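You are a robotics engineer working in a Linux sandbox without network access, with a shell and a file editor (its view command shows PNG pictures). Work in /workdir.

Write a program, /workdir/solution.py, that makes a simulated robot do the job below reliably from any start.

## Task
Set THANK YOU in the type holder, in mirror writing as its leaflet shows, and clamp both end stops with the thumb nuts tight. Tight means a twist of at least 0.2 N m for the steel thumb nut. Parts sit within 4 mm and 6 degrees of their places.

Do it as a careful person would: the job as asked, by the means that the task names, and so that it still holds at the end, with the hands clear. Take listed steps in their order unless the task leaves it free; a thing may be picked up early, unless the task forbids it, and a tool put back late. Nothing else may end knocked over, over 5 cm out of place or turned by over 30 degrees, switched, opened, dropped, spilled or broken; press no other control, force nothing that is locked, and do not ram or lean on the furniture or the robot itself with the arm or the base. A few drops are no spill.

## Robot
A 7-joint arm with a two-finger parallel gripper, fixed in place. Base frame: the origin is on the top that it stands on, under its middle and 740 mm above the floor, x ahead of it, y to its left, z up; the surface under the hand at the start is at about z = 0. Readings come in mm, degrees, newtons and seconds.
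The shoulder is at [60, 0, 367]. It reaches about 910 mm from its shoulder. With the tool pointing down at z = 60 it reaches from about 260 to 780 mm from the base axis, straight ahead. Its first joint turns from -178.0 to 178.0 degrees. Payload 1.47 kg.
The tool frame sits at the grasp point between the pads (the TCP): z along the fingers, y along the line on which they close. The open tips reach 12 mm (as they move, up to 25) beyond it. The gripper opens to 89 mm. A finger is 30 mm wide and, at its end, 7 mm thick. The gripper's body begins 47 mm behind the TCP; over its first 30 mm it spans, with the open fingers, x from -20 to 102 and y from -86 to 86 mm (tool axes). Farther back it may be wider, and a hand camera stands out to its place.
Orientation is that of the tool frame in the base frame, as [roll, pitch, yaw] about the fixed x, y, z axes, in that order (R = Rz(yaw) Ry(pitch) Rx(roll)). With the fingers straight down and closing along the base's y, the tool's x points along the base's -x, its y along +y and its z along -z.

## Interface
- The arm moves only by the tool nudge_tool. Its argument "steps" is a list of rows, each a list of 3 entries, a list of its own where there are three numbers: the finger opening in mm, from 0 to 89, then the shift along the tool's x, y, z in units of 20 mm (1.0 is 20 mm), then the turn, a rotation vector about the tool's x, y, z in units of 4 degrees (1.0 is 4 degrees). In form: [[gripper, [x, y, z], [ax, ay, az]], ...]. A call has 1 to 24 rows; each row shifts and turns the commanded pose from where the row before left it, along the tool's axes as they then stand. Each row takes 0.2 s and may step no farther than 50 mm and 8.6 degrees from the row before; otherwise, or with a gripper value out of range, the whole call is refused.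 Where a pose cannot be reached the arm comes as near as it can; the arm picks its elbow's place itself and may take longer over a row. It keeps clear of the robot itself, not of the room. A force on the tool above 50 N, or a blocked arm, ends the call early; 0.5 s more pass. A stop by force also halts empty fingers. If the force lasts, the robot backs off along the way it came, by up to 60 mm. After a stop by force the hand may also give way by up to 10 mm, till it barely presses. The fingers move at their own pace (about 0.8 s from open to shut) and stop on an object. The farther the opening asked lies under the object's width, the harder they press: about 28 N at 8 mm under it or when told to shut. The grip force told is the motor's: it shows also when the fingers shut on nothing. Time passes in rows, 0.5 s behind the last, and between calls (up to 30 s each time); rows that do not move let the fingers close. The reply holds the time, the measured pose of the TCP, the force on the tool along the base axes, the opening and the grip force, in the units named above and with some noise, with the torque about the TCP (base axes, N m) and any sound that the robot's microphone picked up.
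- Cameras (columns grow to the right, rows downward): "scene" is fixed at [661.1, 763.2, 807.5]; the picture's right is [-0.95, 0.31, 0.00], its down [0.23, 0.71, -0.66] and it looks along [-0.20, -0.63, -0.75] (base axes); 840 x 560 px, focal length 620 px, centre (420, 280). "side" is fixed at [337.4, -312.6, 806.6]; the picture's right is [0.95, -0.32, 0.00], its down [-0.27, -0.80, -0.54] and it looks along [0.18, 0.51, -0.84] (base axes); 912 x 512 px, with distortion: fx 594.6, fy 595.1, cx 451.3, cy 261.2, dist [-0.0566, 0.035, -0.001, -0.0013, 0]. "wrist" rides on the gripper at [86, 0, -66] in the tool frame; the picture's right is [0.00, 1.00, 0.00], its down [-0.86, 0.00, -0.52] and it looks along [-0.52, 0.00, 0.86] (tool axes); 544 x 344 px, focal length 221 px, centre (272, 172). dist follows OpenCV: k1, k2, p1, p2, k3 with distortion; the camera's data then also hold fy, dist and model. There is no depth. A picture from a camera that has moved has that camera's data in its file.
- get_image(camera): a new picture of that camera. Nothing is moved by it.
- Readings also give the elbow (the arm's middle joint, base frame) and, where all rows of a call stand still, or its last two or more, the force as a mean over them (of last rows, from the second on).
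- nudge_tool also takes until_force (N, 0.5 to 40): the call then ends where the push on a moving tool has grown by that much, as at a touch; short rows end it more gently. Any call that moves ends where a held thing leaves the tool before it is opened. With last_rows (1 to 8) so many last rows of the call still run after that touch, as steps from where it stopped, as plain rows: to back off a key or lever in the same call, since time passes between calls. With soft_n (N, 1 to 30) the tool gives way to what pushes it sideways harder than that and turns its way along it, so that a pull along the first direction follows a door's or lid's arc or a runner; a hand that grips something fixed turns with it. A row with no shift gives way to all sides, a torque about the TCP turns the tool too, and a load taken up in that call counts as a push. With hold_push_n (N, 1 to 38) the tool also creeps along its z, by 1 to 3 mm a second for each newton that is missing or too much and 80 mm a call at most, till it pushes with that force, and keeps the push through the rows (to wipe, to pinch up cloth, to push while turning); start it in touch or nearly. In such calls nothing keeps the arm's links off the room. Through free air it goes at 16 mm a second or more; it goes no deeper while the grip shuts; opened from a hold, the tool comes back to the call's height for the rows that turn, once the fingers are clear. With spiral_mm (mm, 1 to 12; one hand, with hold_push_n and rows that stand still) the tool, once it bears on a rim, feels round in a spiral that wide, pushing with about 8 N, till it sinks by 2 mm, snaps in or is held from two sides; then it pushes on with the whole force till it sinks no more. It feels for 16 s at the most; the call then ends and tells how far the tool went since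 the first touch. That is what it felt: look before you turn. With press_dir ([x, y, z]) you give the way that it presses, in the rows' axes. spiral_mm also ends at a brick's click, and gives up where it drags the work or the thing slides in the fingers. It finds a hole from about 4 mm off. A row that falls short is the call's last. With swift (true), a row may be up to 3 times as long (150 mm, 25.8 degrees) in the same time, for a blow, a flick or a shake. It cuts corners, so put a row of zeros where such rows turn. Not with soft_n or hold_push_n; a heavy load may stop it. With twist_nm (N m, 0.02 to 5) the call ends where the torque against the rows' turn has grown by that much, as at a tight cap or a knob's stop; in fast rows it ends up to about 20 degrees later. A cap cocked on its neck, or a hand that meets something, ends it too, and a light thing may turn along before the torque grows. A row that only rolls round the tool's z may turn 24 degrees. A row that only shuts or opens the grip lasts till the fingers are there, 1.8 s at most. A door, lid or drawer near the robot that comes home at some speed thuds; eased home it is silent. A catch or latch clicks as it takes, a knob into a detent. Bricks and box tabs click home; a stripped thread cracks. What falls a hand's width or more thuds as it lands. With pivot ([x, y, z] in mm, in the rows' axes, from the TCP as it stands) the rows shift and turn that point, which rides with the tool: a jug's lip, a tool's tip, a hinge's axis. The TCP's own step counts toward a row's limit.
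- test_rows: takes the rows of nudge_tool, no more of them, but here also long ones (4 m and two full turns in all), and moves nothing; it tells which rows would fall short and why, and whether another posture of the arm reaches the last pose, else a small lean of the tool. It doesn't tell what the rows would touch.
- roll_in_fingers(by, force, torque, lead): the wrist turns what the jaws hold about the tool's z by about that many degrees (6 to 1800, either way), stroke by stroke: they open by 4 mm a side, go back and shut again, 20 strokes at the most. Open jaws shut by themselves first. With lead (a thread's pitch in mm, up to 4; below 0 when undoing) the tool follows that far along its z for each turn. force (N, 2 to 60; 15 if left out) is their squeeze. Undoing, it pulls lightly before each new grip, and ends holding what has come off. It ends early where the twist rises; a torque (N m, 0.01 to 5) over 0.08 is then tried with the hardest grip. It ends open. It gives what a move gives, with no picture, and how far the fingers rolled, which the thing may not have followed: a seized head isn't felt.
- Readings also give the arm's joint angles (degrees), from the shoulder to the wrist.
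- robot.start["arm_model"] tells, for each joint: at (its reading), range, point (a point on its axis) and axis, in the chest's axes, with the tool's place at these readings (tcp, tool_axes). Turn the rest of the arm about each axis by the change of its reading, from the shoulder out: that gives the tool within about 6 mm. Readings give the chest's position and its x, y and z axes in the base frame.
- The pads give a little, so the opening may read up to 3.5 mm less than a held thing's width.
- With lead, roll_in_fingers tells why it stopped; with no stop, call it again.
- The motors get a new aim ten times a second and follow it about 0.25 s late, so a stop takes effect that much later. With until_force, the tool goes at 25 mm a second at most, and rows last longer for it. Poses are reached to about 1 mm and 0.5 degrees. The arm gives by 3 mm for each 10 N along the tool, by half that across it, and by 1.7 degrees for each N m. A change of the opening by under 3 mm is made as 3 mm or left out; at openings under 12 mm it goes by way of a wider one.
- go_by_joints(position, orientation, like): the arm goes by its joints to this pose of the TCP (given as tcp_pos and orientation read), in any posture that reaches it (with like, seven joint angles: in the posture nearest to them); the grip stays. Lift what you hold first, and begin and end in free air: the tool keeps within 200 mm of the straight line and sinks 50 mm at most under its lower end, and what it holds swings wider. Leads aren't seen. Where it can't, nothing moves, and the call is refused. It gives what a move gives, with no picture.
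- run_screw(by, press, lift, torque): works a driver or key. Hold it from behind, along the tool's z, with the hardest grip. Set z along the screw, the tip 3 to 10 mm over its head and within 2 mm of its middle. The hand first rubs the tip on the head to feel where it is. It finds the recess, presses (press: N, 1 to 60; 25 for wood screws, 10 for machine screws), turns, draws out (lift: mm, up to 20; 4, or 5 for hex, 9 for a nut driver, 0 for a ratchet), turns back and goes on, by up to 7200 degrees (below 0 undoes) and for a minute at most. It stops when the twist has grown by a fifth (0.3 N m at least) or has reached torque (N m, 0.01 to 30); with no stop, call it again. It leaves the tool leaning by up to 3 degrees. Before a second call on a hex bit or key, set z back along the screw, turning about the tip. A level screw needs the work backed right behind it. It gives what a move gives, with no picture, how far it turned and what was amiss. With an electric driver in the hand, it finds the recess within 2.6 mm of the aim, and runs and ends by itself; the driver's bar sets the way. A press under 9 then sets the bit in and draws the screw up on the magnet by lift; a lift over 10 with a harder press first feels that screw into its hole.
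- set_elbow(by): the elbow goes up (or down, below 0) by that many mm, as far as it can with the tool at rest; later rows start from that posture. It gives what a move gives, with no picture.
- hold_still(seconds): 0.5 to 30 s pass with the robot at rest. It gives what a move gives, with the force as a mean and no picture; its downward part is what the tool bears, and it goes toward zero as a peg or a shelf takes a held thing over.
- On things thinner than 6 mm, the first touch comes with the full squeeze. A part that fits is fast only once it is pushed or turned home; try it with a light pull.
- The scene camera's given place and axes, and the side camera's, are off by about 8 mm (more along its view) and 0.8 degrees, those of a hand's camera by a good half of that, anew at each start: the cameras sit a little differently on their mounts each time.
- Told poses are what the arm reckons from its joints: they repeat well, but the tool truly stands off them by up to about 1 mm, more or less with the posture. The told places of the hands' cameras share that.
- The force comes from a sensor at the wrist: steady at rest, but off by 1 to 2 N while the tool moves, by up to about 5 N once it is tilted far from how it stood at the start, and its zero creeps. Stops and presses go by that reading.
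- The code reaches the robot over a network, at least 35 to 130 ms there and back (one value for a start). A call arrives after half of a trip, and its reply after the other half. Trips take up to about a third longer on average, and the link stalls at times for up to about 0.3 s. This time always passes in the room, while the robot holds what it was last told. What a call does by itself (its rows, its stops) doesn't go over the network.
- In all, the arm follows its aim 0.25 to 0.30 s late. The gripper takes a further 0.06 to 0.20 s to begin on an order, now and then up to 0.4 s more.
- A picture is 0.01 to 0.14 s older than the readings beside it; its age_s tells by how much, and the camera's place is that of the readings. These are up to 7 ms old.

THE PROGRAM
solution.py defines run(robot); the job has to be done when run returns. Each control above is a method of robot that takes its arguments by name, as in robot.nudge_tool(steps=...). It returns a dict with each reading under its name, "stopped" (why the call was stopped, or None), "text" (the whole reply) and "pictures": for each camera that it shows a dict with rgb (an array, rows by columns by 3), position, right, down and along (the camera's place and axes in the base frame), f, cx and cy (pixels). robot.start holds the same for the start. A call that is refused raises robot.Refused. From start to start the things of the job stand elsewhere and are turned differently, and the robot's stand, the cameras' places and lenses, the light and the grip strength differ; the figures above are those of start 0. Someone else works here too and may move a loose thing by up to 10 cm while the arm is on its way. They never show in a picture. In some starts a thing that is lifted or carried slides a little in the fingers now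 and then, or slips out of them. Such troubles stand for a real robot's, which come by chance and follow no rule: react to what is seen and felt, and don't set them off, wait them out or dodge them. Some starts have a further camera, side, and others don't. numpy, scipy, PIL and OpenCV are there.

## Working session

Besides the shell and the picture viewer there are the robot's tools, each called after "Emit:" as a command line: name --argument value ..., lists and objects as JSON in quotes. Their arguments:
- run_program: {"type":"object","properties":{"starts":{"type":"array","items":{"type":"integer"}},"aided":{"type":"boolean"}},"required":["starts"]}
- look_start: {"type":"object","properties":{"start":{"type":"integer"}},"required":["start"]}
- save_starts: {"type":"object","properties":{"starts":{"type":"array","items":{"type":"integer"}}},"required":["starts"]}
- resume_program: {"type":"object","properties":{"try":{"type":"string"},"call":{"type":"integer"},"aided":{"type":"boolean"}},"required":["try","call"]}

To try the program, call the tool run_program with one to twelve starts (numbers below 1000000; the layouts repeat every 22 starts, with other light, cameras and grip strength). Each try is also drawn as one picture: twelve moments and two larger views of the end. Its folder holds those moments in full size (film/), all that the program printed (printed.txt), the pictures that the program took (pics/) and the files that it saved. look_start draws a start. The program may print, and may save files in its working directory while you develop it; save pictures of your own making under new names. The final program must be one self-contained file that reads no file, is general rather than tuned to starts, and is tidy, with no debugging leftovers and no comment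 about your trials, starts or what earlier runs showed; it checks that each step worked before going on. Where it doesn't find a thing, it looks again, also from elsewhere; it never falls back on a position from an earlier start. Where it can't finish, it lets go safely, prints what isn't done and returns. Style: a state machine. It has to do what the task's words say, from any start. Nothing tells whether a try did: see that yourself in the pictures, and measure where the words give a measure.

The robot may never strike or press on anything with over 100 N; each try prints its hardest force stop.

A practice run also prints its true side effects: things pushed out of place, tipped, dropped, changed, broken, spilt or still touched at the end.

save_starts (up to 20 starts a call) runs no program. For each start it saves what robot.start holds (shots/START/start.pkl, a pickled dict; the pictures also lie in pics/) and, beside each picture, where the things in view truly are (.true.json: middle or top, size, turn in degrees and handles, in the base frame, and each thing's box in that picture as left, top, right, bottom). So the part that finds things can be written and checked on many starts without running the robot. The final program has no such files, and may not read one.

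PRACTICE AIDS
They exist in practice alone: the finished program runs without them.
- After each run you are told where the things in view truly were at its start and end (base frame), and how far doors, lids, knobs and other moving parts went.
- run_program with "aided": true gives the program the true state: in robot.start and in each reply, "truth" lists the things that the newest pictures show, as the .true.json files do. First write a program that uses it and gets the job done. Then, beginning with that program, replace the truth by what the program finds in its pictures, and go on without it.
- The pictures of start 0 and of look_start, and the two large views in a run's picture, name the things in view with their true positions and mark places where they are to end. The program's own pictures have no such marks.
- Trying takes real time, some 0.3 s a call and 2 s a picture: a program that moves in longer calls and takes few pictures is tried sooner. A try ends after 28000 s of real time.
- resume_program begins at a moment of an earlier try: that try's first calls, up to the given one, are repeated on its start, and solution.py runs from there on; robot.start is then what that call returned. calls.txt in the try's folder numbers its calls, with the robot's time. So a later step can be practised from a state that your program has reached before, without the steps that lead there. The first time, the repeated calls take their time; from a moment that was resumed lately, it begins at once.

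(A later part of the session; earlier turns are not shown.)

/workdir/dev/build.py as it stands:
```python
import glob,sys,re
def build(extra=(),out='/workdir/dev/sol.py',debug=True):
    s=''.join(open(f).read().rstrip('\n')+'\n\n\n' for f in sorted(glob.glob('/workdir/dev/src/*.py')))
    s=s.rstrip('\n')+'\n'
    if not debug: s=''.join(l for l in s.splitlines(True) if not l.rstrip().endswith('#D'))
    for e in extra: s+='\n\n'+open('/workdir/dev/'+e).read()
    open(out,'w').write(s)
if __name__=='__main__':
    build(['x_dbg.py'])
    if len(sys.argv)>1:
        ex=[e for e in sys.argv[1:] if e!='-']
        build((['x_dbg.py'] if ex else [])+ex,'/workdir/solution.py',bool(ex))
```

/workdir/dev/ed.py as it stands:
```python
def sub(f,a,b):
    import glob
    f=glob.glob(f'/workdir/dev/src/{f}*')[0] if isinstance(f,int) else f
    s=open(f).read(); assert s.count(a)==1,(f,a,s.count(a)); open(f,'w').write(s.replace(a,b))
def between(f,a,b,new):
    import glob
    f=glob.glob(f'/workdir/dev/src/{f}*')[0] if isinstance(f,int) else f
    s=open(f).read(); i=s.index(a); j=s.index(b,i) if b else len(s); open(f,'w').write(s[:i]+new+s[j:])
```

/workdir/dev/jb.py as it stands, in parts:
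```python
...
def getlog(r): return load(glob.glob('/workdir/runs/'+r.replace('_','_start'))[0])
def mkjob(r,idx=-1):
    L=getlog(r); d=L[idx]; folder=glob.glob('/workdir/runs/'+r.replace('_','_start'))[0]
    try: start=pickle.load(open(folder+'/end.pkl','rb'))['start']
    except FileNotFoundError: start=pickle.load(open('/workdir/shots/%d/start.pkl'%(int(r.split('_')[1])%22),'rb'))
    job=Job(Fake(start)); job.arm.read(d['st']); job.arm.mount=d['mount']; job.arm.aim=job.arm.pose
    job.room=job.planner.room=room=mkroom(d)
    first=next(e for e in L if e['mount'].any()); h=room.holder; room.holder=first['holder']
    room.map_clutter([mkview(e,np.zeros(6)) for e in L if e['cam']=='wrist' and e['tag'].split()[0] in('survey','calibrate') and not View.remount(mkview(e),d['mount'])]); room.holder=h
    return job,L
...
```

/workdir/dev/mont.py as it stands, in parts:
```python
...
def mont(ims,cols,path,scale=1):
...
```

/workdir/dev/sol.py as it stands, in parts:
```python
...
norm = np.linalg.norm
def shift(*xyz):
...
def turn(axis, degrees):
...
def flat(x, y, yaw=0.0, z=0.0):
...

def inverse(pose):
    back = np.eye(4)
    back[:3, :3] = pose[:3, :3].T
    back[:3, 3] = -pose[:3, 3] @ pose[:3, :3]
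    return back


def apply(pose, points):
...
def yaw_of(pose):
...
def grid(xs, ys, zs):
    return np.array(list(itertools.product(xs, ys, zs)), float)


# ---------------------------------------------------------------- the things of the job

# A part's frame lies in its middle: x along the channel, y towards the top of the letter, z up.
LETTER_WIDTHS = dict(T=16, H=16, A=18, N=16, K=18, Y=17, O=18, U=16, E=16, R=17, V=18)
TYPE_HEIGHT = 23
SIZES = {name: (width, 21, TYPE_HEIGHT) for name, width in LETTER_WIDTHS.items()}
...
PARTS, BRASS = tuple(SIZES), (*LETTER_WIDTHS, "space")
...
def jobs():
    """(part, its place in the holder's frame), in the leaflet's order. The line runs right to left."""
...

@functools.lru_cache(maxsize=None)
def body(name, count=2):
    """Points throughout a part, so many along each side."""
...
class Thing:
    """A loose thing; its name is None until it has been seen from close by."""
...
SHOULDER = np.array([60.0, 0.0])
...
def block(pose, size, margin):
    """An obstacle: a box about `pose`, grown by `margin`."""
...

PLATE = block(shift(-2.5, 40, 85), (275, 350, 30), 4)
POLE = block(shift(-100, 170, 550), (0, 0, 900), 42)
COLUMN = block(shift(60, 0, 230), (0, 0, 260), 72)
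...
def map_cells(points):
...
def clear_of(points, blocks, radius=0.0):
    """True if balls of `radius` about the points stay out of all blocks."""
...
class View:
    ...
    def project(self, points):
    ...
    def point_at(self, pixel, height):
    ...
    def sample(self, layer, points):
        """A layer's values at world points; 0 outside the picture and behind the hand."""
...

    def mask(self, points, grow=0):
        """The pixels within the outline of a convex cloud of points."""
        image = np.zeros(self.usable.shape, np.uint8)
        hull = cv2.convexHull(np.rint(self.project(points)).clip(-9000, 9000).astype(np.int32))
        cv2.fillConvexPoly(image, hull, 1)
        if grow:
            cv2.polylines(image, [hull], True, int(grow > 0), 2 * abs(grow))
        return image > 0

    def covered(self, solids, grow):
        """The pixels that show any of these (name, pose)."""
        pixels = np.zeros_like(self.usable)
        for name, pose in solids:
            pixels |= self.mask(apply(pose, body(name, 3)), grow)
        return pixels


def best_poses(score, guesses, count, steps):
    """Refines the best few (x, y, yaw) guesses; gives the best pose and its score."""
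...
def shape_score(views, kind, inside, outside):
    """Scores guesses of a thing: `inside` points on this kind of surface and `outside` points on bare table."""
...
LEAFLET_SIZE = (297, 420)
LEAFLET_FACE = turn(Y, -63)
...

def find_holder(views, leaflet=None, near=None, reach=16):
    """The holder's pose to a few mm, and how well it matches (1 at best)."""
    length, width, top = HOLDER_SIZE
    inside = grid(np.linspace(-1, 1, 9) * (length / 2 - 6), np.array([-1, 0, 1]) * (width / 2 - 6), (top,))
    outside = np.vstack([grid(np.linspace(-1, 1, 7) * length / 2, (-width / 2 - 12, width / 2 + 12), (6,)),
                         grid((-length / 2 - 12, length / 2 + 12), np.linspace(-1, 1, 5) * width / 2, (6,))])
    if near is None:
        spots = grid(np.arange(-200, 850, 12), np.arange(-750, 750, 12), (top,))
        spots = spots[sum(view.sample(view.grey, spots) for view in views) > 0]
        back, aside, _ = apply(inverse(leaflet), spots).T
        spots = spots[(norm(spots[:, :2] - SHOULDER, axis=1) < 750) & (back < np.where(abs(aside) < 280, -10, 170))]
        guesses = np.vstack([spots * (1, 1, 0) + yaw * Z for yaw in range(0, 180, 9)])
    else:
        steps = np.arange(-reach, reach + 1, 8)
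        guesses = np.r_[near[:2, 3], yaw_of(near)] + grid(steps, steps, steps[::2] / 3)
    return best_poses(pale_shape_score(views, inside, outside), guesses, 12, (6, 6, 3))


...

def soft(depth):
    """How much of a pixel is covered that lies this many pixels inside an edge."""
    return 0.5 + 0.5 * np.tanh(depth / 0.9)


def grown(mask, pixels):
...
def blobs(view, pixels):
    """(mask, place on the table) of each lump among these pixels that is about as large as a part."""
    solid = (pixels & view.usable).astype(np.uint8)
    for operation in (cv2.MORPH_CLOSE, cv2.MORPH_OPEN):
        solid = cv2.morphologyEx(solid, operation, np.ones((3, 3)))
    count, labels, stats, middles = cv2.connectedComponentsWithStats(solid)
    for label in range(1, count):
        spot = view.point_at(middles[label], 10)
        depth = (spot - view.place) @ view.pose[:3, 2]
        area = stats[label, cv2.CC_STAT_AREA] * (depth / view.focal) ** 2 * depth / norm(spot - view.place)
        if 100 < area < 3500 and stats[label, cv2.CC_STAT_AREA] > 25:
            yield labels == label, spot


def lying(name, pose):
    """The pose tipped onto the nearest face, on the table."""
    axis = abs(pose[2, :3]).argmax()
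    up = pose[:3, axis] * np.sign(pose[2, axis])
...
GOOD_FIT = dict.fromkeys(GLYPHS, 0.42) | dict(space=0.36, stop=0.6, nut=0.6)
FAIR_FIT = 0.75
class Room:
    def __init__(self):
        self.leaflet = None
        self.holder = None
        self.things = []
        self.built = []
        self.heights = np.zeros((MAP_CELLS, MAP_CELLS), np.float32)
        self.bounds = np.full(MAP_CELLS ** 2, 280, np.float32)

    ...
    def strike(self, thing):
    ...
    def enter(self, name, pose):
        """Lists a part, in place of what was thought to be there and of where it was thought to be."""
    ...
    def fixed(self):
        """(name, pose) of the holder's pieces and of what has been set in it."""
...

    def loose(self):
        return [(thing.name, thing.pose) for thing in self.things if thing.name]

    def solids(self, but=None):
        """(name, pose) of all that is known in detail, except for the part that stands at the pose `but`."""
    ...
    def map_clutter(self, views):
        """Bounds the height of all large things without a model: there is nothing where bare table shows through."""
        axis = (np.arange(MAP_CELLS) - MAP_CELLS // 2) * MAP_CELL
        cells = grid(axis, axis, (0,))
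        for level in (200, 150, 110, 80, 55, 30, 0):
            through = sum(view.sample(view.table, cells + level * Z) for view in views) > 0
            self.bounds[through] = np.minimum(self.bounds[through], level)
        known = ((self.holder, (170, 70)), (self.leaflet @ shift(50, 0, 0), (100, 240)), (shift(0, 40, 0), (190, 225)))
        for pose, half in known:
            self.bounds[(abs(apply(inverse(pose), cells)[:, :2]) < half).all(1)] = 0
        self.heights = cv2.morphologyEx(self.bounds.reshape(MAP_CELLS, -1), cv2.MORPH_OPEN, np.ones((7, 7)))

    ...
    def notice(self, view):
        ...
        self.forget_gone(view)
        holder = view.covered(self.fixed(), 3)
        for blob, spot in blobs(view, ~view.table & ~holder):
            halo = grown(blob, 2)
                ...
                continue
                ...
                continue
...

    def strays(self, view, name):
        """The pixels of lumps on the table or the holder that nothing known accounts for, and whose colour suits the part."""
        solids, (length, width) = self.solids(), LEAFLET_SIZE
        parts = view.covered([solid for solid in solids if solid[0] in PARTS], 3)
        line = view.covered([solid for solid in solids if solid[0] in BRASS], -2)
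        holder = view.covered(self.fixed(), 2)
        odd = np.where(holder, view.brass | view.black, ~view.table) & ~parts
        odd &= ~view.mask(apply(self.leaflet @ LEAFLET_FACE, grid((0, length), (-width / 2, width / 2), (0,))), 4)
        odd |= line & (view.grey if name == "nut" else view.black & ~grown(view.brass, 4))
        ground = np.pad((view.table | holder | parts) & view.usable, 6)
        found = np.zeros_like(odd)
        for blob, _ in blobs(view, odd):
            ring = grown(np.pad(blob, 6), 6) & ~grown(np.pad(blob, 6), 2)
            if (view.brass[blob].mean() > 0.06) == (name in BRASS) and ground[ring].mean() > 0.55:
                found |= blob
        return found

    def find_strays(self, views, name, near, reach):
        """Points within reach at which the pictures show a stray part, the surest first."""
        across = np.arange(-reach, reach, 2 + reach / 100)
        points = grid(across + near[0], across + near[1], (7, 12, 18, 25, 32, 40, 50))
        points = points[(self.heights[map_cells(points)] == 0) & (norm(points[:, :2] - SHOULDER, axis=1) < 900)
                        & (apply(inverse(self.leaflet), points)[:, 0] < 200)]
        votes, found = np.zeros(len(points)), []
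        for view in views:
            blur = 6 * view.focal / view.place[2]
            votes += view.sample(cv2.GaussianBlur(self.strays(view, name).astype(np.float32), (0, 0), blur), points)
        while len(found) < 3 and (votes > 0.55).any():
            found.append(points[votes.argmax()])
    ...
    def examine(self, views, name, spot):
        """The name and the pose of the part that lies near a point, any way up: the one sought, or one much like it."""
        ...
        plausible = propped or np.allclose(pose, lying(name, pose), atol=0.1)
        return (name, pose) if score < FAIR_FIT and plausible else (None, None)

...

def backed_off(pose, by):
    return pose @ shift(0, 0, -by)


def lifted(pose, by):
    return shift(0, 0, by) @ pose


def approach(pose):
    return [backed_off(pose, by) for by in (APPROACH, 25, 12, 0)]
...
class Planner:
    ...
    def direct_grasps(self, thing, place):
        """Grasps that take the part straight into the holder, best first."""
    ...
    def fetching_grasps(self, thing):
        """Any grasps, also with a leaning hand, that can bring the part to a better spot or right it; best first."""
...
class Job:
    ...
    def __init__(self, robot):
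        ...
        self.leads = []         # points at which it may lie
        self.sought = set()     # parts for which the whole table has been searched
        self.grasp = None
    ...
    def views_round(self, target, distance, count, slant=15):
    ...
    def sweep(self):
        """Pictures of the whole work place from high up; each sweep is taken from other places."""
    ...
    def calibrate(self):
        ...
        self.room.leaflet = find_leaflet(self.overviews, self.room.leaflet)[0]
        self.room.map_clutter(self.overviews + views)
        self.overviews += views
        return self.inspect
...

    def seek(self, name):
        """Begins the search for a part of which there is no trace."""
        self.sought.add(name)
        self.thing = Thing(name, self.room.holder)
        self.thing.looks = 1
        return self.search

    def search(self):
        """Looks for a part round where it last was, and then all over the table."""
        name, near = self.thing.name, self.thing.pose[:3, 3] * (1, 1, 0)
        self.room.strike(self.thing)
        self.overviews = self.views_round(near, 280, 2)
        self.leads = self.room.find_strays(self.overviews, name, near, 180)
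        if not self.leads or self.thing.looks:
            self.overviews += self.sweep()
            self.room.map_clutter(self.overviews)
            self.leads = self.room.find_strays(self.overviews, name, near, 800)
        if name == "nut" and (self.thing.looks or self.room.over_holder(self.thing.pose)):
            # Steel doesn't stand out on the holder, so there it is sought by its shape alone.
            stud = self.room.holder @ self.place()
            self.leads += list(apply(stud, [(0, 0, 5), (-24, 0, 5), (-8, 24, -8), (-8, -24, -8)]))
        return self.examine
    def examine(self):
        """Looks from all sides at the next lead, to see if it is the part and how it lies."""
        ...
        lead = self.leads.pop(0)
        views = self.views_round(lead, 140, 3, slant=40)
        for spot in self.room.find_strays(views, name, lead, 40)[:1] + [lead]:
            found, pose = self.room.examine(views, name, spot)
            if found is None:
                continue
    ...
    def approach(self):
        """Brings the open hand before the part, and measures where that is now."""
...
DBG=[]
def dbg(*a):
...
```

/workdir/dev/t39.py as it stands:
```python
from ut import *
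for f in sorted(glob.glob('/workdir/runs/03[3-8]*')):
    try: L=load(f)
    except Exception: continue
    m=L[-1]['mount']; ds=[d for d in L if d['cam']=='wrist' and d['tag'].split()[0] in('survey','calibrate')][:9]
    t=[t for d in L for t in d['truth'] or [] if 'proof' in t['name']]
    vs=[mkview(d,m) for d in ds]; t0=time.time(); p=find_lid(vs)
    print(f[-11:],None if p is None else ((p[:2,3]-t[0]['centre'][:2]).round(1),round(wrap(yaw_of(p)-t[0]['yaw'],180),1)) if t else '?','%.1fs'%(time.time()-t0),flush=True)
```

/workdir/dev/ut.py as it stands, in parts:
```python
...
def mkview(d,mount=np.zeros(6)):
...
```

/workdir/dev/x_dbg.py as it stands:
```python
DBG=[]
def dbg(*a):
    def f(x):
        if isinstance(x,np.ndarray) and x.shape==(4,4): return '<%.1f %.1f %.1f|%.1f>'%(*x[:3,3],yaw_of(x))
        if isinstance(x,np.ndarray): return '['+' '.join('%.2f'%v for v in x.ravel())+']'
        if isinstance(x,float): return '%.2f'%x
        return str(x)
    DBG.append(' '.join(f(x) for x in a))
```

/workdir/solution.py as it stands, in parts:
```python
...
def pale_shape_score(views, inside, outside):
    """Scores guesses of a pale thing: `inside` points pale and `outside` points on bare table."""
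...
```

```bash
cd /workdir/dev; python3 - <<'E'
from ed import *
sub(45,"best_poses(pale_shape_score(views, inside, outside), guesses, 12","best_poses(shape_score(views, \"grey\", inside, outside), guesses, 12")
sub(45,'''def find_holder(views''','''def find_lid(views, near=None):
    """The pose of the black proof lid; None if the pictures don't show it."""
    length, width, height = SIZES["lid"]

    def rim(outs, levels):
        along = np.linspace(-0.95, 0.95, 9)
        unit = np.vstack([grid(along, (-1, 1), levels), grid((-1, 1), along, levels)])
        return np.vstack([unit * (length / 2 + out, width / 2 + out, 1) for out in outs])

    if near is None:
        spots = grid(np.arange(-300, 900, 15), np.arange(-800, 800, 15), (height,))
        dark = sum(view.sample(view.dark, spots) * 1.0 - view.sample(view.table, spots) for view in views) > 0
        spots = spots[dark & (norm(spots[:, :2] - SHOULDER, axis=1) > 380)]
        guesses = np.vstack([spots * (1, 1, 0) + yaw * Z for yaw in range(0, 180, 10)] + [np.zeros(3)])
        near, score = best_poses(shape_score(views, "dark", rim((-10,), (height,)), rim((30,), (0,))), guesses, 12, (8, 8, 4))
        dbg('  lid', near, score)  #D
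        if score < 0.3:
            return None
    score = shape_score(views, "dark", rim((-0.5, -1.5, -3, -6), (0, height)), rim((0.5, 1.5, 3, 6), (0, height)))
    guesses = np.r_[near[:2, 3], yaw_of(near)] + grid((-8, 0, 8), (-8, 0, 8), (-4, 0, 4))
    return lifted(best_poses(score, guesses, 4, (3, 3, 1.5))[0], height / 2)


def find_holder(views''')
between(70,"def backed_off(pose, by):","def approach(pose):","")
sub(10,'''def inverse(pose):''','''def backed_off(pose, by):
    return pose @ shift(0, 0, -by)


def lifted(pose, by):
    return shift(0, 0, by) @ pose


def inverse(pose):''')
E
python3 build.py; sed -i "s/,'%.1fs'/,__import__('sol').DBG[-1][-5:],'%.1fs'/" t39.py; timeout 550 python3 t39.py
```

```text
033_start45 (array([ 2.7, -0.5]), np.float64(-0.0))  0.65 0.6s
033_start47 (array([ 0.4, -1.1]), np.float64(-0.3))  0.62 0.8s
033_start50 (array([ 3.2, -0.8]), np.float64(-0.7))  0.71 0.6s
033_start51 (array([2.4, 1.2]), np.float64(-0.0))  0.71 0.6s
033_start55 (array([ 2.4, -4.9]), np.float64(-0.1))  1.01 0.7s
033_start56 (array([-1.5, -0.2]), np.float64(-0.7))  1.13 0.7s
033_start57 (array([0.7, 0.6]), np.float64(-0.5))  0.88 0.9s
033_start58 (array([ 0.1, -0.9]), np.float64(1.0))  0.77 0.7s
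035_start55 (array([ 3.1, -4. ]), np.float64(0.4))  1.02 0.8s
036_start50 (array([ 3.2, -1.4]), np.float64(0.1))  0.74 0.6s
036_start51 (array([1.9, 1.4]), np.float64(0.5))  0.81 0.7s
036_start59 (array([-0.3,  4.4]), np.float64(-0.4))  0.83 0.8s
036_start60 (array([ 1.2, -0.4]), np.float64(1.9))  0.96 0.7s
036_start61 (array([ 2. , -0.8]), np.float64(0.2))  0.74 0.8s
036_start62 (array([ 2.4, -2.4]), np.float64(0.6))  0.66 0.6s
036_start63 (array([ 1.9, -1.5]), np.float64(0.1))  1.13 0.7s
036_start64 (array([ 2.1, -1.8]), np.float64(0.1))  0.88 0.6s
036_start65 (array([ 2.3, -0. ]), np.float64(0.5))  1.17 0.7s
037_start62 (array([ 2.8, -2.3]), np.float64(0.4))  0.65 0.7s
038_start62 (array([ 2.5, -2.2]), np.float64(0.1))  0.68 0.7s
```

```bash
cd /workdir/dev; python3 - <<'E'
from ed import *
sub(30,'''PLATE = block(shift(-2.5, 40, 85), (275, 350, 30), 4)
''','''PLATE_POINTS = grid(np.linspace(-140, 135, 15), np.linspace(-135, 215, 15), (70, 100))
PLATE = block(shift(PLATE_POINTS.mean(0)), np.ptp(PLATE_POINTS, axis=0), 4)
''')
between(40,"    def mask(self, points, grow=0):","    def covered(",'''    def mask(self, points, grow=0):
        """The pixels within the outline of a convex cloud of points."""
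        image = np.zeros(self.usable.shape, np.uint8)
        ahead = points[(points - self.place) @ self.pose[:3, 2] > 1]
        if len(ahead):
            hull = cv2.convexHull(np.rint(self.project(ahead)).clip(-9000, 9000).astype(np.int32))
            cv2.fillConvexPoly(image, hull, 1)
            if grow:
                cv2.polylines(image, [hull], True, int(grow > 0), 2 * abs(grow))
        return image > 0

''')
sub(40,"pixels |= self.mask(apply(pose, body(name, 3)), grow)","pixels |= self.mask(apply(pose, body(name, 3 if name in PARTS else 6)), grow)")
between(50,"    count, labels, stats, middles",None,'''    count, labels, stats, middles = cv2.connectedComponentsWithStats(solid)
    inside = cv2.distanceTransform(solid, cv2.DIST_L2, 3)
    for label in range(1, count):
        spot = view.point_at(middles[label], 10)
        depth = (spot - view.place) @ view.pose[:3, 2]
        area = stats[label, cv2.CC_STAT_AREA] * (depth / view.focal) ** 2 * depth / norm(spot - view.place)
        if 100 < area < 3500 and stats[label, cv2.CC_STAT_AREA] > 25:
            if inside[labels == label].max() * depth / view.focal > 4:
                yield labels == label, spot


''')
sub(65,"        self.holder = None\n","        self.holder = None\n        self.lid = None\n")
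sub(65,'''    def loose(self):
        return [(thing.name, thing.pose) for thing in self.things if thing.name]
''','''    def lids(self, name="lid"):
        return [] if self.lid is None else [(name, self.lid)]

    def loose(self):
        return [(thing.name, thing.pose) for thing in self.things if thing.name] + self.lids()
''')
sub(65,'''        known = ((self.holder, (170, 70)), (self.leaflet @ shift(50, 0, 0), (100, 240)), (shift(0, 40, 0), (190, 225)))
        for pose, half in known:''','''        known = [(self.holder, (170, 70)), (self.leaflet @ shift(50, 0, 0), (100, 240)), (shift(0, 40, 0), (190, 225))]
        for pose, half in known + [(pose, (140, 105)) for _, pose in self.lids()]:''')
sub(65,'''        holder = view.covered(self.fixed(), 3)
        for blob, spot in blobs(view, ~view.table & ~holder):''','''        holder = view.covered(self.fixed() + self.lids(), 3)
        for blob, spot in blobs(view, ~view.table & ~holder):''')
between(65,"    def strays(self, view, name):","        votes, found = ",'''    def strays(self, view, name):
        """The pixels of lumps in the part's colour that nothing known accounts for."""
        solids, (length, width) = self.solids(), LEAFLET_SIZE
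        parts = view.covered([solid for solid in solids if solid[0] in PARTS], 3)
        line = view.covered([solid for solid in solids if solid[0] in BRASS], -2)
        holder, lid = view.covered(self.fixed(), 2), view.covered(self.lids(), 3)
        face = grid(np.linspace(0, length, 12), np.linspace(-width / 2, width / 2, 12), (0,))
        hidden = parts | view.mask(apply(self.leaflet @ LEAFLET_FACE, face), 4) | view.mask(PLATE_POINTS, 4)
        if name in BRASS:
            odd = grown(view.brass, 2) & ~view.table & ~hidden & ~view.covered(self.lids("lettering"), 0)
        elif name == "stop":
            odd = np.where(holder, view.black, view.dark) & ~grown(view.brass, 4) & (line | ~hidden & ~lid)
        else:
            odd = np.where(lid | line, view.grey & ~view.dark, ~view.table & ~view.brass & ~hidden & ~holder)
        ground = np.pad((view.table | holder | parts | lid) & view.usable, 6)
        found = np.zeros_like(odd)
        for blob, _ in blobs(view, odd):
            if ground[grown(np.pad(blob, 6), 6) & ~grown(np.pad(blob, 6), 2)].mean() > 0.45:
                found |= blob
        return found

    def find_strays(self, views, name, near, reach, berth=0):
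        """Points within reach, and so many map cells off all clutter, at which a stray part shows; the surest first."""
        across = np.arange(-reach, reach, 2 + reach / 100)
        points = grid(across + near[0], across + near[1], (7, 12, 18, 25, 32, 40, 50))
        points = points[~grown(self.heights > 0, berth)[map_cells(points)]
                        & (apply(inverse(self.leaflet), points)[:, 0] < 200)]
''')
sub(80,'''        self.room.map_clutter(self.overviews + views)
''','''        self.room.lid = find_lid(self.overviews + views)
        self.room.map_clutter(self.overviews + views)
''')
between(80,"    def seek(self, name):","        if name == \"nut\" and (self.thing.looks",'''    def seek(self, name):
        """Begins the search of the whole table for a part."""
        self.sought.add(name)
        self.thing = Thing(name, self.traces.get(name, self.room.holder))
        self.thing.looks = 1
        return self.search

    def search(self):
        """Looks for a part round where it last was, and then all over the table."""
        name, near = self.thing.name, self.thing.pose[:3, 3] * (1, 1, 0)
        self.room.strike(self.thing)
        self.traces.setdefault(name, self.thing.pose)
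        self.overviews = self.views_round(near, 280, 2)
        self.leads = self.room.find_strays(self.overviews, name, near, 200)
        if not self.leads or self.thing.looks:
            self.overviews += self.sweep()
            self.room.map_clutter(self.overviews)
            self.leads = self.room.find_strays(self.overviews, name, near, 200)
            self.leads += [lead for lead in self.room.find_strays(self.overviews, name, near, 550, berth=5)
                           if abs(lead - near).max() > 195]
''')
sub(80,"        self.sought = set() ","        self.traces = {}        # where parts went missing\n        self.sought = set() ")
sub(80,'''        self.room.strike(self.thing)
        self.misses, self.measured = 0, False
''','''        self.room.strike(self.thing)
        self.traces.pop(name, None)
        self.misses, self.measured = 0, False
''')
sub(80,'''        views = self.views_round(lead, 140, 3, slant=40)
''','''        views = self.views_round(lead, 140, 3, slant=40)
        if views and any(not clear_of(lead[None], [block(pose, SIZES[lid], 50)]) for lid, pose in self.room.lids()):
            self.room.lid = find_lid(views, self.room.lid)
''')
E
python3 build.py; grep -n "examined O <475\|examined O <459" -B5 ../runs/038_start62/dbg.txt | grep pic | tr '\n' ' '; sed -i 's/    job.room=job.planner.room=room=mkroom(d)/    job.room=job.planner.room=room=mkroom(d); room.lid=find_lid([mkview(e,d["mount"]) for e in L if e["cam"]=="wrist" and e["tag"].split()[0] in("survey","calibrate")])/' jb.py
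cat > t40.py <<'E'
from jb import *
import sol
job,L=mkjob('038_62',57); room=job.room; room.things=[t for t in room.things if t.name!='O']; m=L[57]['mount']
vs=[mkview(L[i],m) for i in range(57,59)]; near=np.array([345,-31,0.])
print(room.find_strays(vs,'O',near,200))
vs=[mkview(L[i],m) for i in range(57,71)]
for n in('O','stop','nut'): print(n,room.find_strays(vs,n,near,200),room.find_strays(vs,n,near,550,5))
i=int(sys.argv[1]); vs=[mkview(L[k],m) for k in range(i,i+3)]
print(xyy(room.lid)); room.lid=find_lid(vs,room.lid); print(xyy(room.lid))
s=room.find_strays(vs,'O',np.array([460,-63,10.]),40); print(s); n,p=room.examine(vs,'O',s[0]); print(sol.DBG[-1])
room.enter(n,p); g=list(itertools.islice(job.planner.fetching_grasps(room.things[-1]),3)); print([(x.opening,round(x.lean)) for x in g])
E
python3 t40.py $(grep "examined O <475" -B8 ../runs/038_start62/dbg.txt | grep pic | tail -3 | head -1 | awk '{print $2}')
```

```text
339-  pic 114 call 334 340-  pic 115 call 336 341-  pic 116 call 338 344-  pic 117 call 341 345-  pic 118 call 345 346-  pic 119 call 347 [array([461., -63.,  18.])]
O [array([461., -63.,  12.]), array([ 153., -215.,   40.]), array([441., -27.,  50.])] [array([462.5, -63.5,  18. ]), array([ 155. , -243.5,   32. ]), array([ 155., -191.,   50.])]
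stop [array([145., -11.,  50.]), array([145.,  45.,  50.]), array([145., -67.,  50.])] [array([125.,  19.,  32.]), array([102.5, -26. ,   7. ]), array([140. , -33.5,  50. ])]
nut [array([145., -11.,  50.]), array([145.,  45.,  50.]), array([ 161., -231.,   50.])] [array([125.,  19.,  32.]), array([102.5, -26. ,   7. ]), array([140. , -33.5,  50. ])]
[542.5  -72.25  84.14]
[539.14 -67.39  84.33]
[array([458.4, -62.2,  12. ])]
! examined O <459.3 -62.6 11.5|67.4> [0.00 0.00 -1.00] 0.28 3
[(np.float64(24.0), 55), (np.float64(34.0), 65), (np.float64(28.0), 75)]
```

```bash
cd /workdir/dev; cat > t41.py <<'E'
from jb import *
ims=[]
for r,i in(('038_62',57),('038_62',58),('036_62',5),('036_62',4)):
    L=getlog(r); v=mkview(L[i],L[-1]['mount']); im=cv2.convertScaleAbs(v.rgb[:,:,::-1].copy(),alpha=2.2); im=cv2.resize(im,None,fx=1.6,fy=1.6)
    for rad,z,c in((120,0,(0,0,255)),(100,0,(0,255,255)),(120,20,(255,0,0))):
        for p in v.project(np.vstack([apply(turn(Z,a),[(rad,0,z)]) for a in range(0,360,4)])): cv2.circle(im,tuple(((p+.5)*1.6).astype(int).clip(-99,9999).tolist()),1,c,-1)
    cs,_=cv2.findContours(cv2.resize(v.mask(PLATE_POINTS).astype(np.uint8),None,fx=1.6,fy=1.6),0,1); cv2.drawContours(im,cs,-1,(255,0,255),1)
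    ims.append(im)
mont(ims,2,'/workdir/dev/a.png')
E
python3 t41.py
```

```text
(no output)
```

View /workdir/dev/a.png

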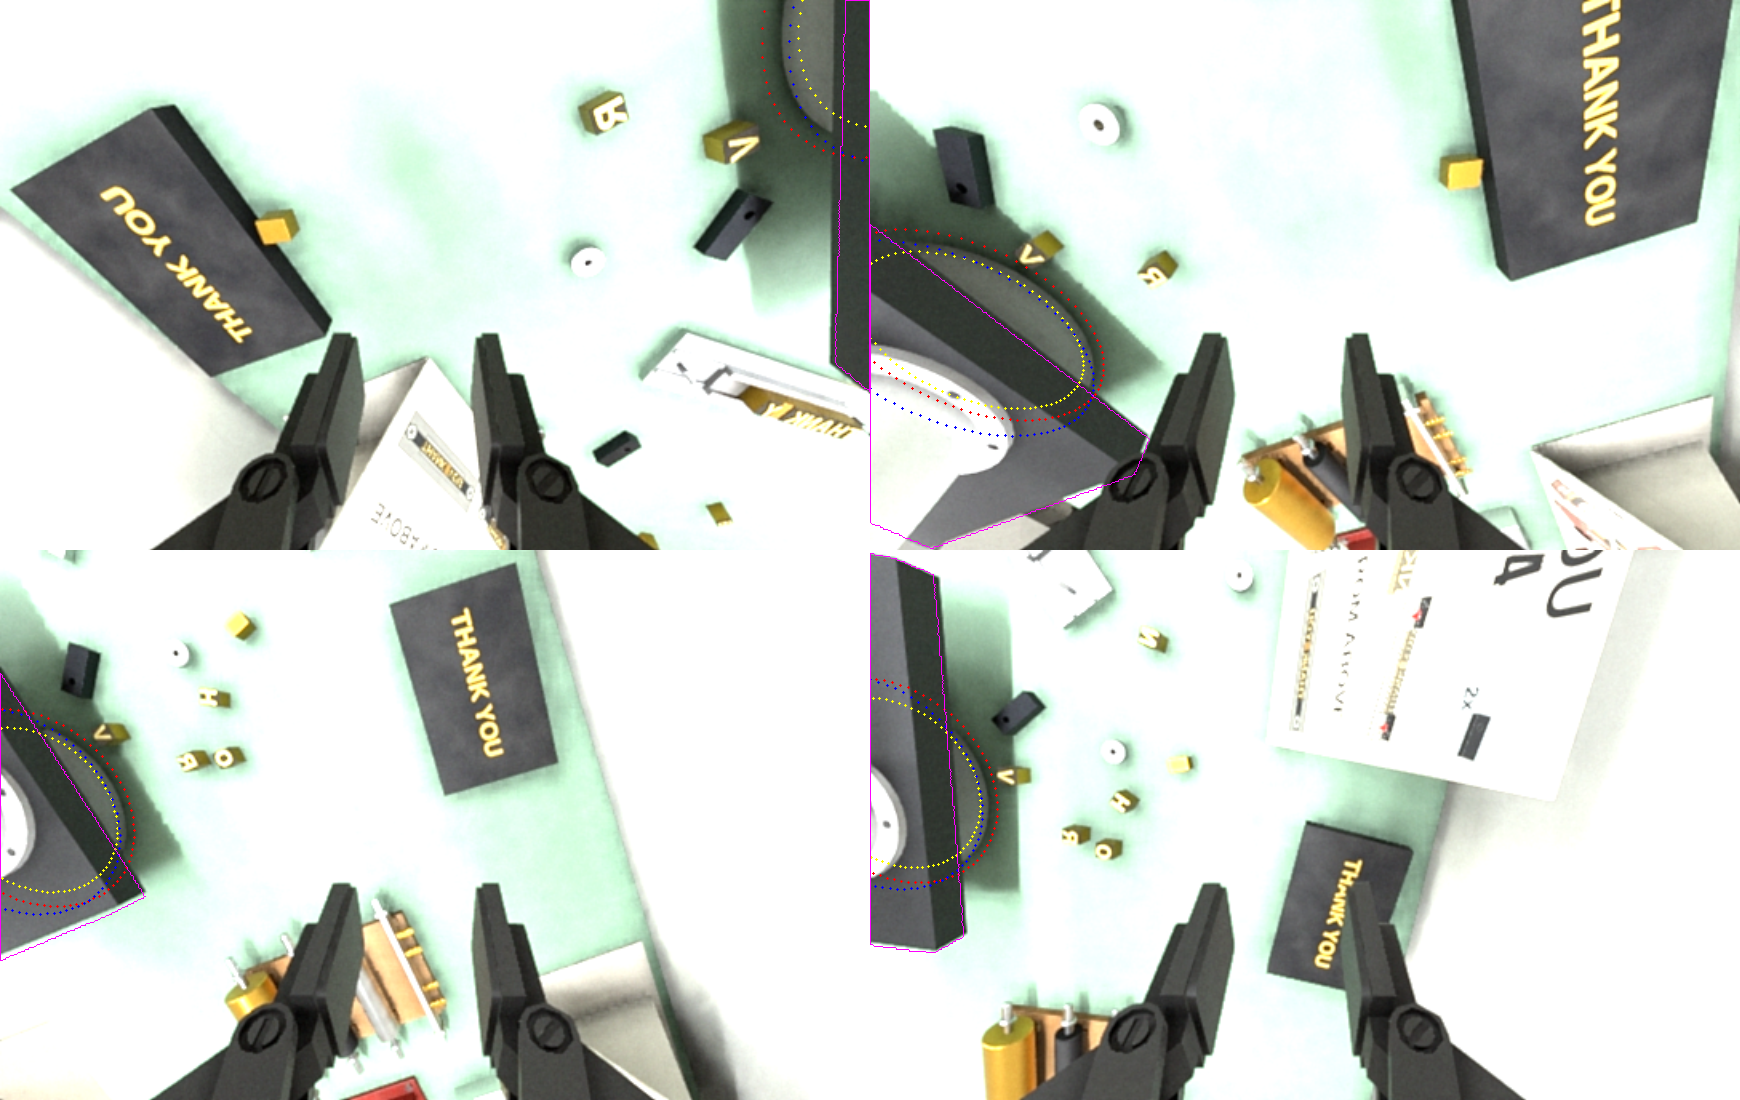

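```bash
cd /workdir/dev; python3 - <<'E'
from ed import *
between(50,"@functools.lru_cache(maxsize=None)\ndef circles(","def soft(depth):","")
sub(10,'''    return np.array(list(itertools.product(xs, ys, zs)), float)
''','''    return np.array(list(itertools.product(xs, ys, zs)), float)


@functools.lru_cache(maxsize=None)
def circles(radius, *heights):
    return np.vstack([apply(turn(Z, angle), grid((radius,), (0,), heights)) for angle in range(0, 360, 15)])
''')
sub(30,"PLATE = block(","FOOT_POINTS = circles(114, 0, 10)\nPLATE = block(")
sub(65,'''        hidden = parts | view.mask(apply(self.leaflet @ LEAFLET_FACE, face), 4) | view.mask(PLATE_POINTS, 4)
''','''        hidden = parts.copy()
        for points in (apply(self.leaflet @ LEAFLET_FACE, face), PLATE_POINTS, FOOT_POINTS):
            hidden |= view.mask(points, 4)
''')
sub(65,'''        return (name, pose) if score < FAIR_FIT and plausible else (None, None)''','''        by_clutter = grown(self.heights > 0, 4)[map_cells(pose[None, :3, 3])].any()
        return (name, pose) if plausible and score < (GOOD_FIT[name] if by_clutter else FAIR_FIT) else (None, None)''')
E
python3 build.py; python3 t40.py 117 | head -4; cat > t42.py <<'E'
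from jb import *
import collections
runs={}
for f in sorted(glob.glob('/workdir/runs/0[23]*/end.pkl')):
    r=f.split('/')[-2].replace('start',''); runs[int(r.split('_')[1])%22]=r
D=[63,5,83,11,116,72,64,137,6,19,56,58,39,42,206,10,12,28,104,20,86,9,8,29,87,41,24,98,5,10,43,97,13,72,16,8,70,134,12,11,41,22,118]
rng=np.random.default_rng(int(sys.argv[1])); tally=collections.Counter(); fails=[]; G=Rotation.create_group('O').as_matrix()
for k in sorted(runs)[int(sys.argv[1])%2::2]:
    L=getlog(runs[k]); idx=next((i for i,d in enumerate(L) if d['tag'].startswith('carry')),None)
    if idx is None: continue
    job,L=mkjob(runs[k],idx); room=job.room; all_things=list(room.things)
    for n in range(int(sys.argv[2])):
        cands=[t for t in all_things if t.name and t.name not in 'ERV']; t=cands[rng.integers(len(cands))]
        order=[a for a,_ in jobs()]; i=order.index(t.name); room.built=list(jobs())[:i]
        room.things=[u for u in all_things if u is not t and u.name and (u.name in 'ERV' or order.index(u.name)>=i)]
        p=t.pose[:3,3].copy(); 
        if rng.random()<0.5: p+=(room.holder[:3,3]-p)*rng.uniform(0,0.6)
        R=np.eye(4); R[:3,:3]=G[rng.integers(24)] if rng.random()<.7 else np.eye(3); pose=lying(t.name,flat(*p[:2],rng.uniform(0,360))@R)
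        a=rng.uniform(0,2*np.pi); step=np.array([np.cos(a),np.sin(a),0]); why='free'
        W={'leaflet':[block(room.leaflet@LEAFLET_FACE@shift(148,0,-2),(297,420,4),0.5)],'lid':[block(q,SIZES[m],0.5) for m,q in room.lids()],'holder':[block(q,SIZES[m],0.5) for m,q in room.fixed()],'part':[block(u.pose,SIZES[u.name],0.5) for u in room.things]}
        def hit(q):
            pts=apply(q,body(t.name,5))
            return next((w for w,b in W.items() if b and not clear_of(pts,b)),'foot' if norm(pts[:,:2],axis=1).min()<112 else None)
        if hit(pose): continue
        for _ in range(int(rng.choice(D)*rng.uniform(.8,1.2))):
            h=hit(shift(step)@pose)
            if h: why=h; break
            pose=shift(step)@pose
        if why=='free' and not clear_of(pose[None,:3,3]+75*Z,[PLATE],25): why='plate'
        if why=='free' and norm(pose[:2,3]-SHOULDER)>700: why='far'
        th=Thing(t.name,pose); room.things.append(th); place=list(jobs())[i][1]; t0=time.time()
        ok=next(itertools.chain(job.planner.direct_grasps(th,place),job.planner.fetching_grasps(th)),None) is not None
        tally[why,ok]+=1
        if not ok: fails.append((runs[k],idx,i,[(u.name,u.pose) for u in room.things],why)); print(k,t.name,why,pose[:3,3].round(),pose[2,:3].round(),'r',norm(pose[:2,3]-SHOULDER).round(),'leaf',apply(inverse(room.leaflet),pose[:3,3])[:2].round(),'%.0fs'%(time.time()-t0),flush=True)
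print(sorted(tally.items())); pickle.dump(fails,open(f'fails{sys.argv[1]}.pkl','wb'))
E
(timeout 570 python3 t42.py 0 45 > o0.txt 2>&1 &); timeout 570 python3 t42.py 1 45 > o1.txt 2>&1; sleep 5; cat o0.txt o1.txt
```

```text
[array([461., -63.,  18.])]
O [array([461., -63.,  12.]), array([ 153., -215.,   40.]), array([441., -27.,  50.])] [array([462.5, -63.5,  18. ]), array([ 155. , -243.5,   32. ]), array([ 155., -191.,   50.])]
stop [array([145.,  53.,  25.])] [array([147.5,  41.5,  12. ])]
nut [array([ 161., -231.,   50.])] [array([ 162.5, -243.5,   50. ]), array([125., 349.,  18.]), array([590.,  34.,  25.])]
6 H free [460. 194.   8.] [1. 0. 0.] r 445.0 leaf [  49. -215.] 1s
20 Y far [475. 613.  12.] [0. 0. 1.] r 741.0 leaf [ 80. 221.] 1s
[(('far', False), 1), (('far', True), 15), (('free', False), 1), (('free', True), 257), (('holder', True), 17), (('leaflet', True), 7), (('part', True), 23), (('plate', True), 13)]
3 stop plate [114. 108.   8.] [0. 0. 1.] r 121.0 leaf [-278. -242.] 1s
3 H plate [ 23. 167.   8.] [-1.  0.  0.] r 171.0 leaf [-372. -187.] 1s
7 nut free [ 237. -291.    6.] [0. 0. 1.] r 341.0 leaf [-201. -528.] 1s
11 space plate [103.  94.  10.] [0. 0. 1.] r 103.0 leaf [-410. -257.] 1s
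11 space plate [102. 115.  10.] [0. 0. 1.] r 122.0 leaf [-426. -243.] 1s
[(('far', True), 19), (('free', False), 1), (('free', True), 258), (('holder', True), 21), (('part', True), 22), (('plate', False), 4), (('plate', True), 3)]
```

```bash
cd /workdir; python3 dev/build.py x_tap.py
```

```text
(no output)
```

Emit:
run_program --starts '[62]' --aided true

```text
start 62: the program ran to its end; ended at 812 s after 572 calls; force stops 0; side effects: none; picture: runs/039_start62/film.png
truly, at the start (base frame, mm): type holder middle [143.0, 324.0, 19.0], turned -49.0 degrees; letter t type middle [53.0, 525.0, 12.0], turned 81.0 degrees; letter h type middle [276.0, 29.0, 12.0], turned -120.0 degrees; letter a type middle [-15.0, 617.0, 12.0], turned -51.0 degrees; letter n type middle [299.0, 204.0, 12.0], turned 79.0 degrees; letter k type middle [239.0, 638.0, 12.0], turned -145.0 degrees; brass space middle [336.0, 81.0, 10.0], turned 106.0 degrees; letter y type middle [256.0, 500.0, 12.0], turned 69.0 degrees; letter o type middle [259.0, -32.0, 12.0], turned 90.0 degrees; letter u type middle [326.0, 607.0, 12.0], turned -141.0 degrees; black end stop middle [306.0, 353.0, 8.0], turned -154.0 degrees; black end stop middle [155.0, 109.0, 8.0], turned -135.0 degrees; steel thumb nut middle [382.0, 276.0, 7.0], turned 140.0 degrees; steel thumb nut middle [261.0, 83.0, 7.0], turned -89.0 degrees; type leaflet middle [525.0, 329.0, 133.0], turned -90.0 degrees; letter e type middle [220.0, 565.0, 12.0], turned -87.0 degrees
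truly, at the end (base frame, mm): type holder middle [143.0, 324.0, 19.0], turned -50.0 degrees; letter t type middle [99.0, 376.0, 32.0], turned 131.0 degrees; letter h type middle [109.0, 363.0, 32.0], turned 131.0 degrees; letter a type middle [121.0, 350.0, 32.0], turned 131.0 degrees; letter n type middle [132.0, 337.0, 32.0], turned 131.0 degrees; letter k type middle [143.0, 324.0, 32.0], turned 131.0 degrees; brass space middle [153.0, 312.0, 30.0], turned -49.0 degrees; letter y type middle [164.0, 300.0, 32.0], turned 131.0 degrees; letter o type middle [175.0, 286.0, 32.0], turned 131.0 degrees; letter u type middle [186.0, 273.0, 32.0], turned 131.0 degrees; black end stop middle [77.0, 401.0, 19.0], turned 131.0 degrees; black end stop middle [210.0, 245.0, 19.0], turned -50.0 degrees; steel thumb nut middle [217.0, 237.0, 33.0], turned 138.0 degrees; steel thumb nut middle [68.0, 411.0, 33.0], turned -59.0 degrees; letter v type middle [150.0, 40.0, 12.0], turned -90.0 degrees; letter e type middle [220.0, 565.0, 12.0], turned -87.0 degrees
THANK YOU is set and both end stops are clamped.
2 A has slid in fingers; 8 U slipped out of fingers; 9 stop slipped out of fingers
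```

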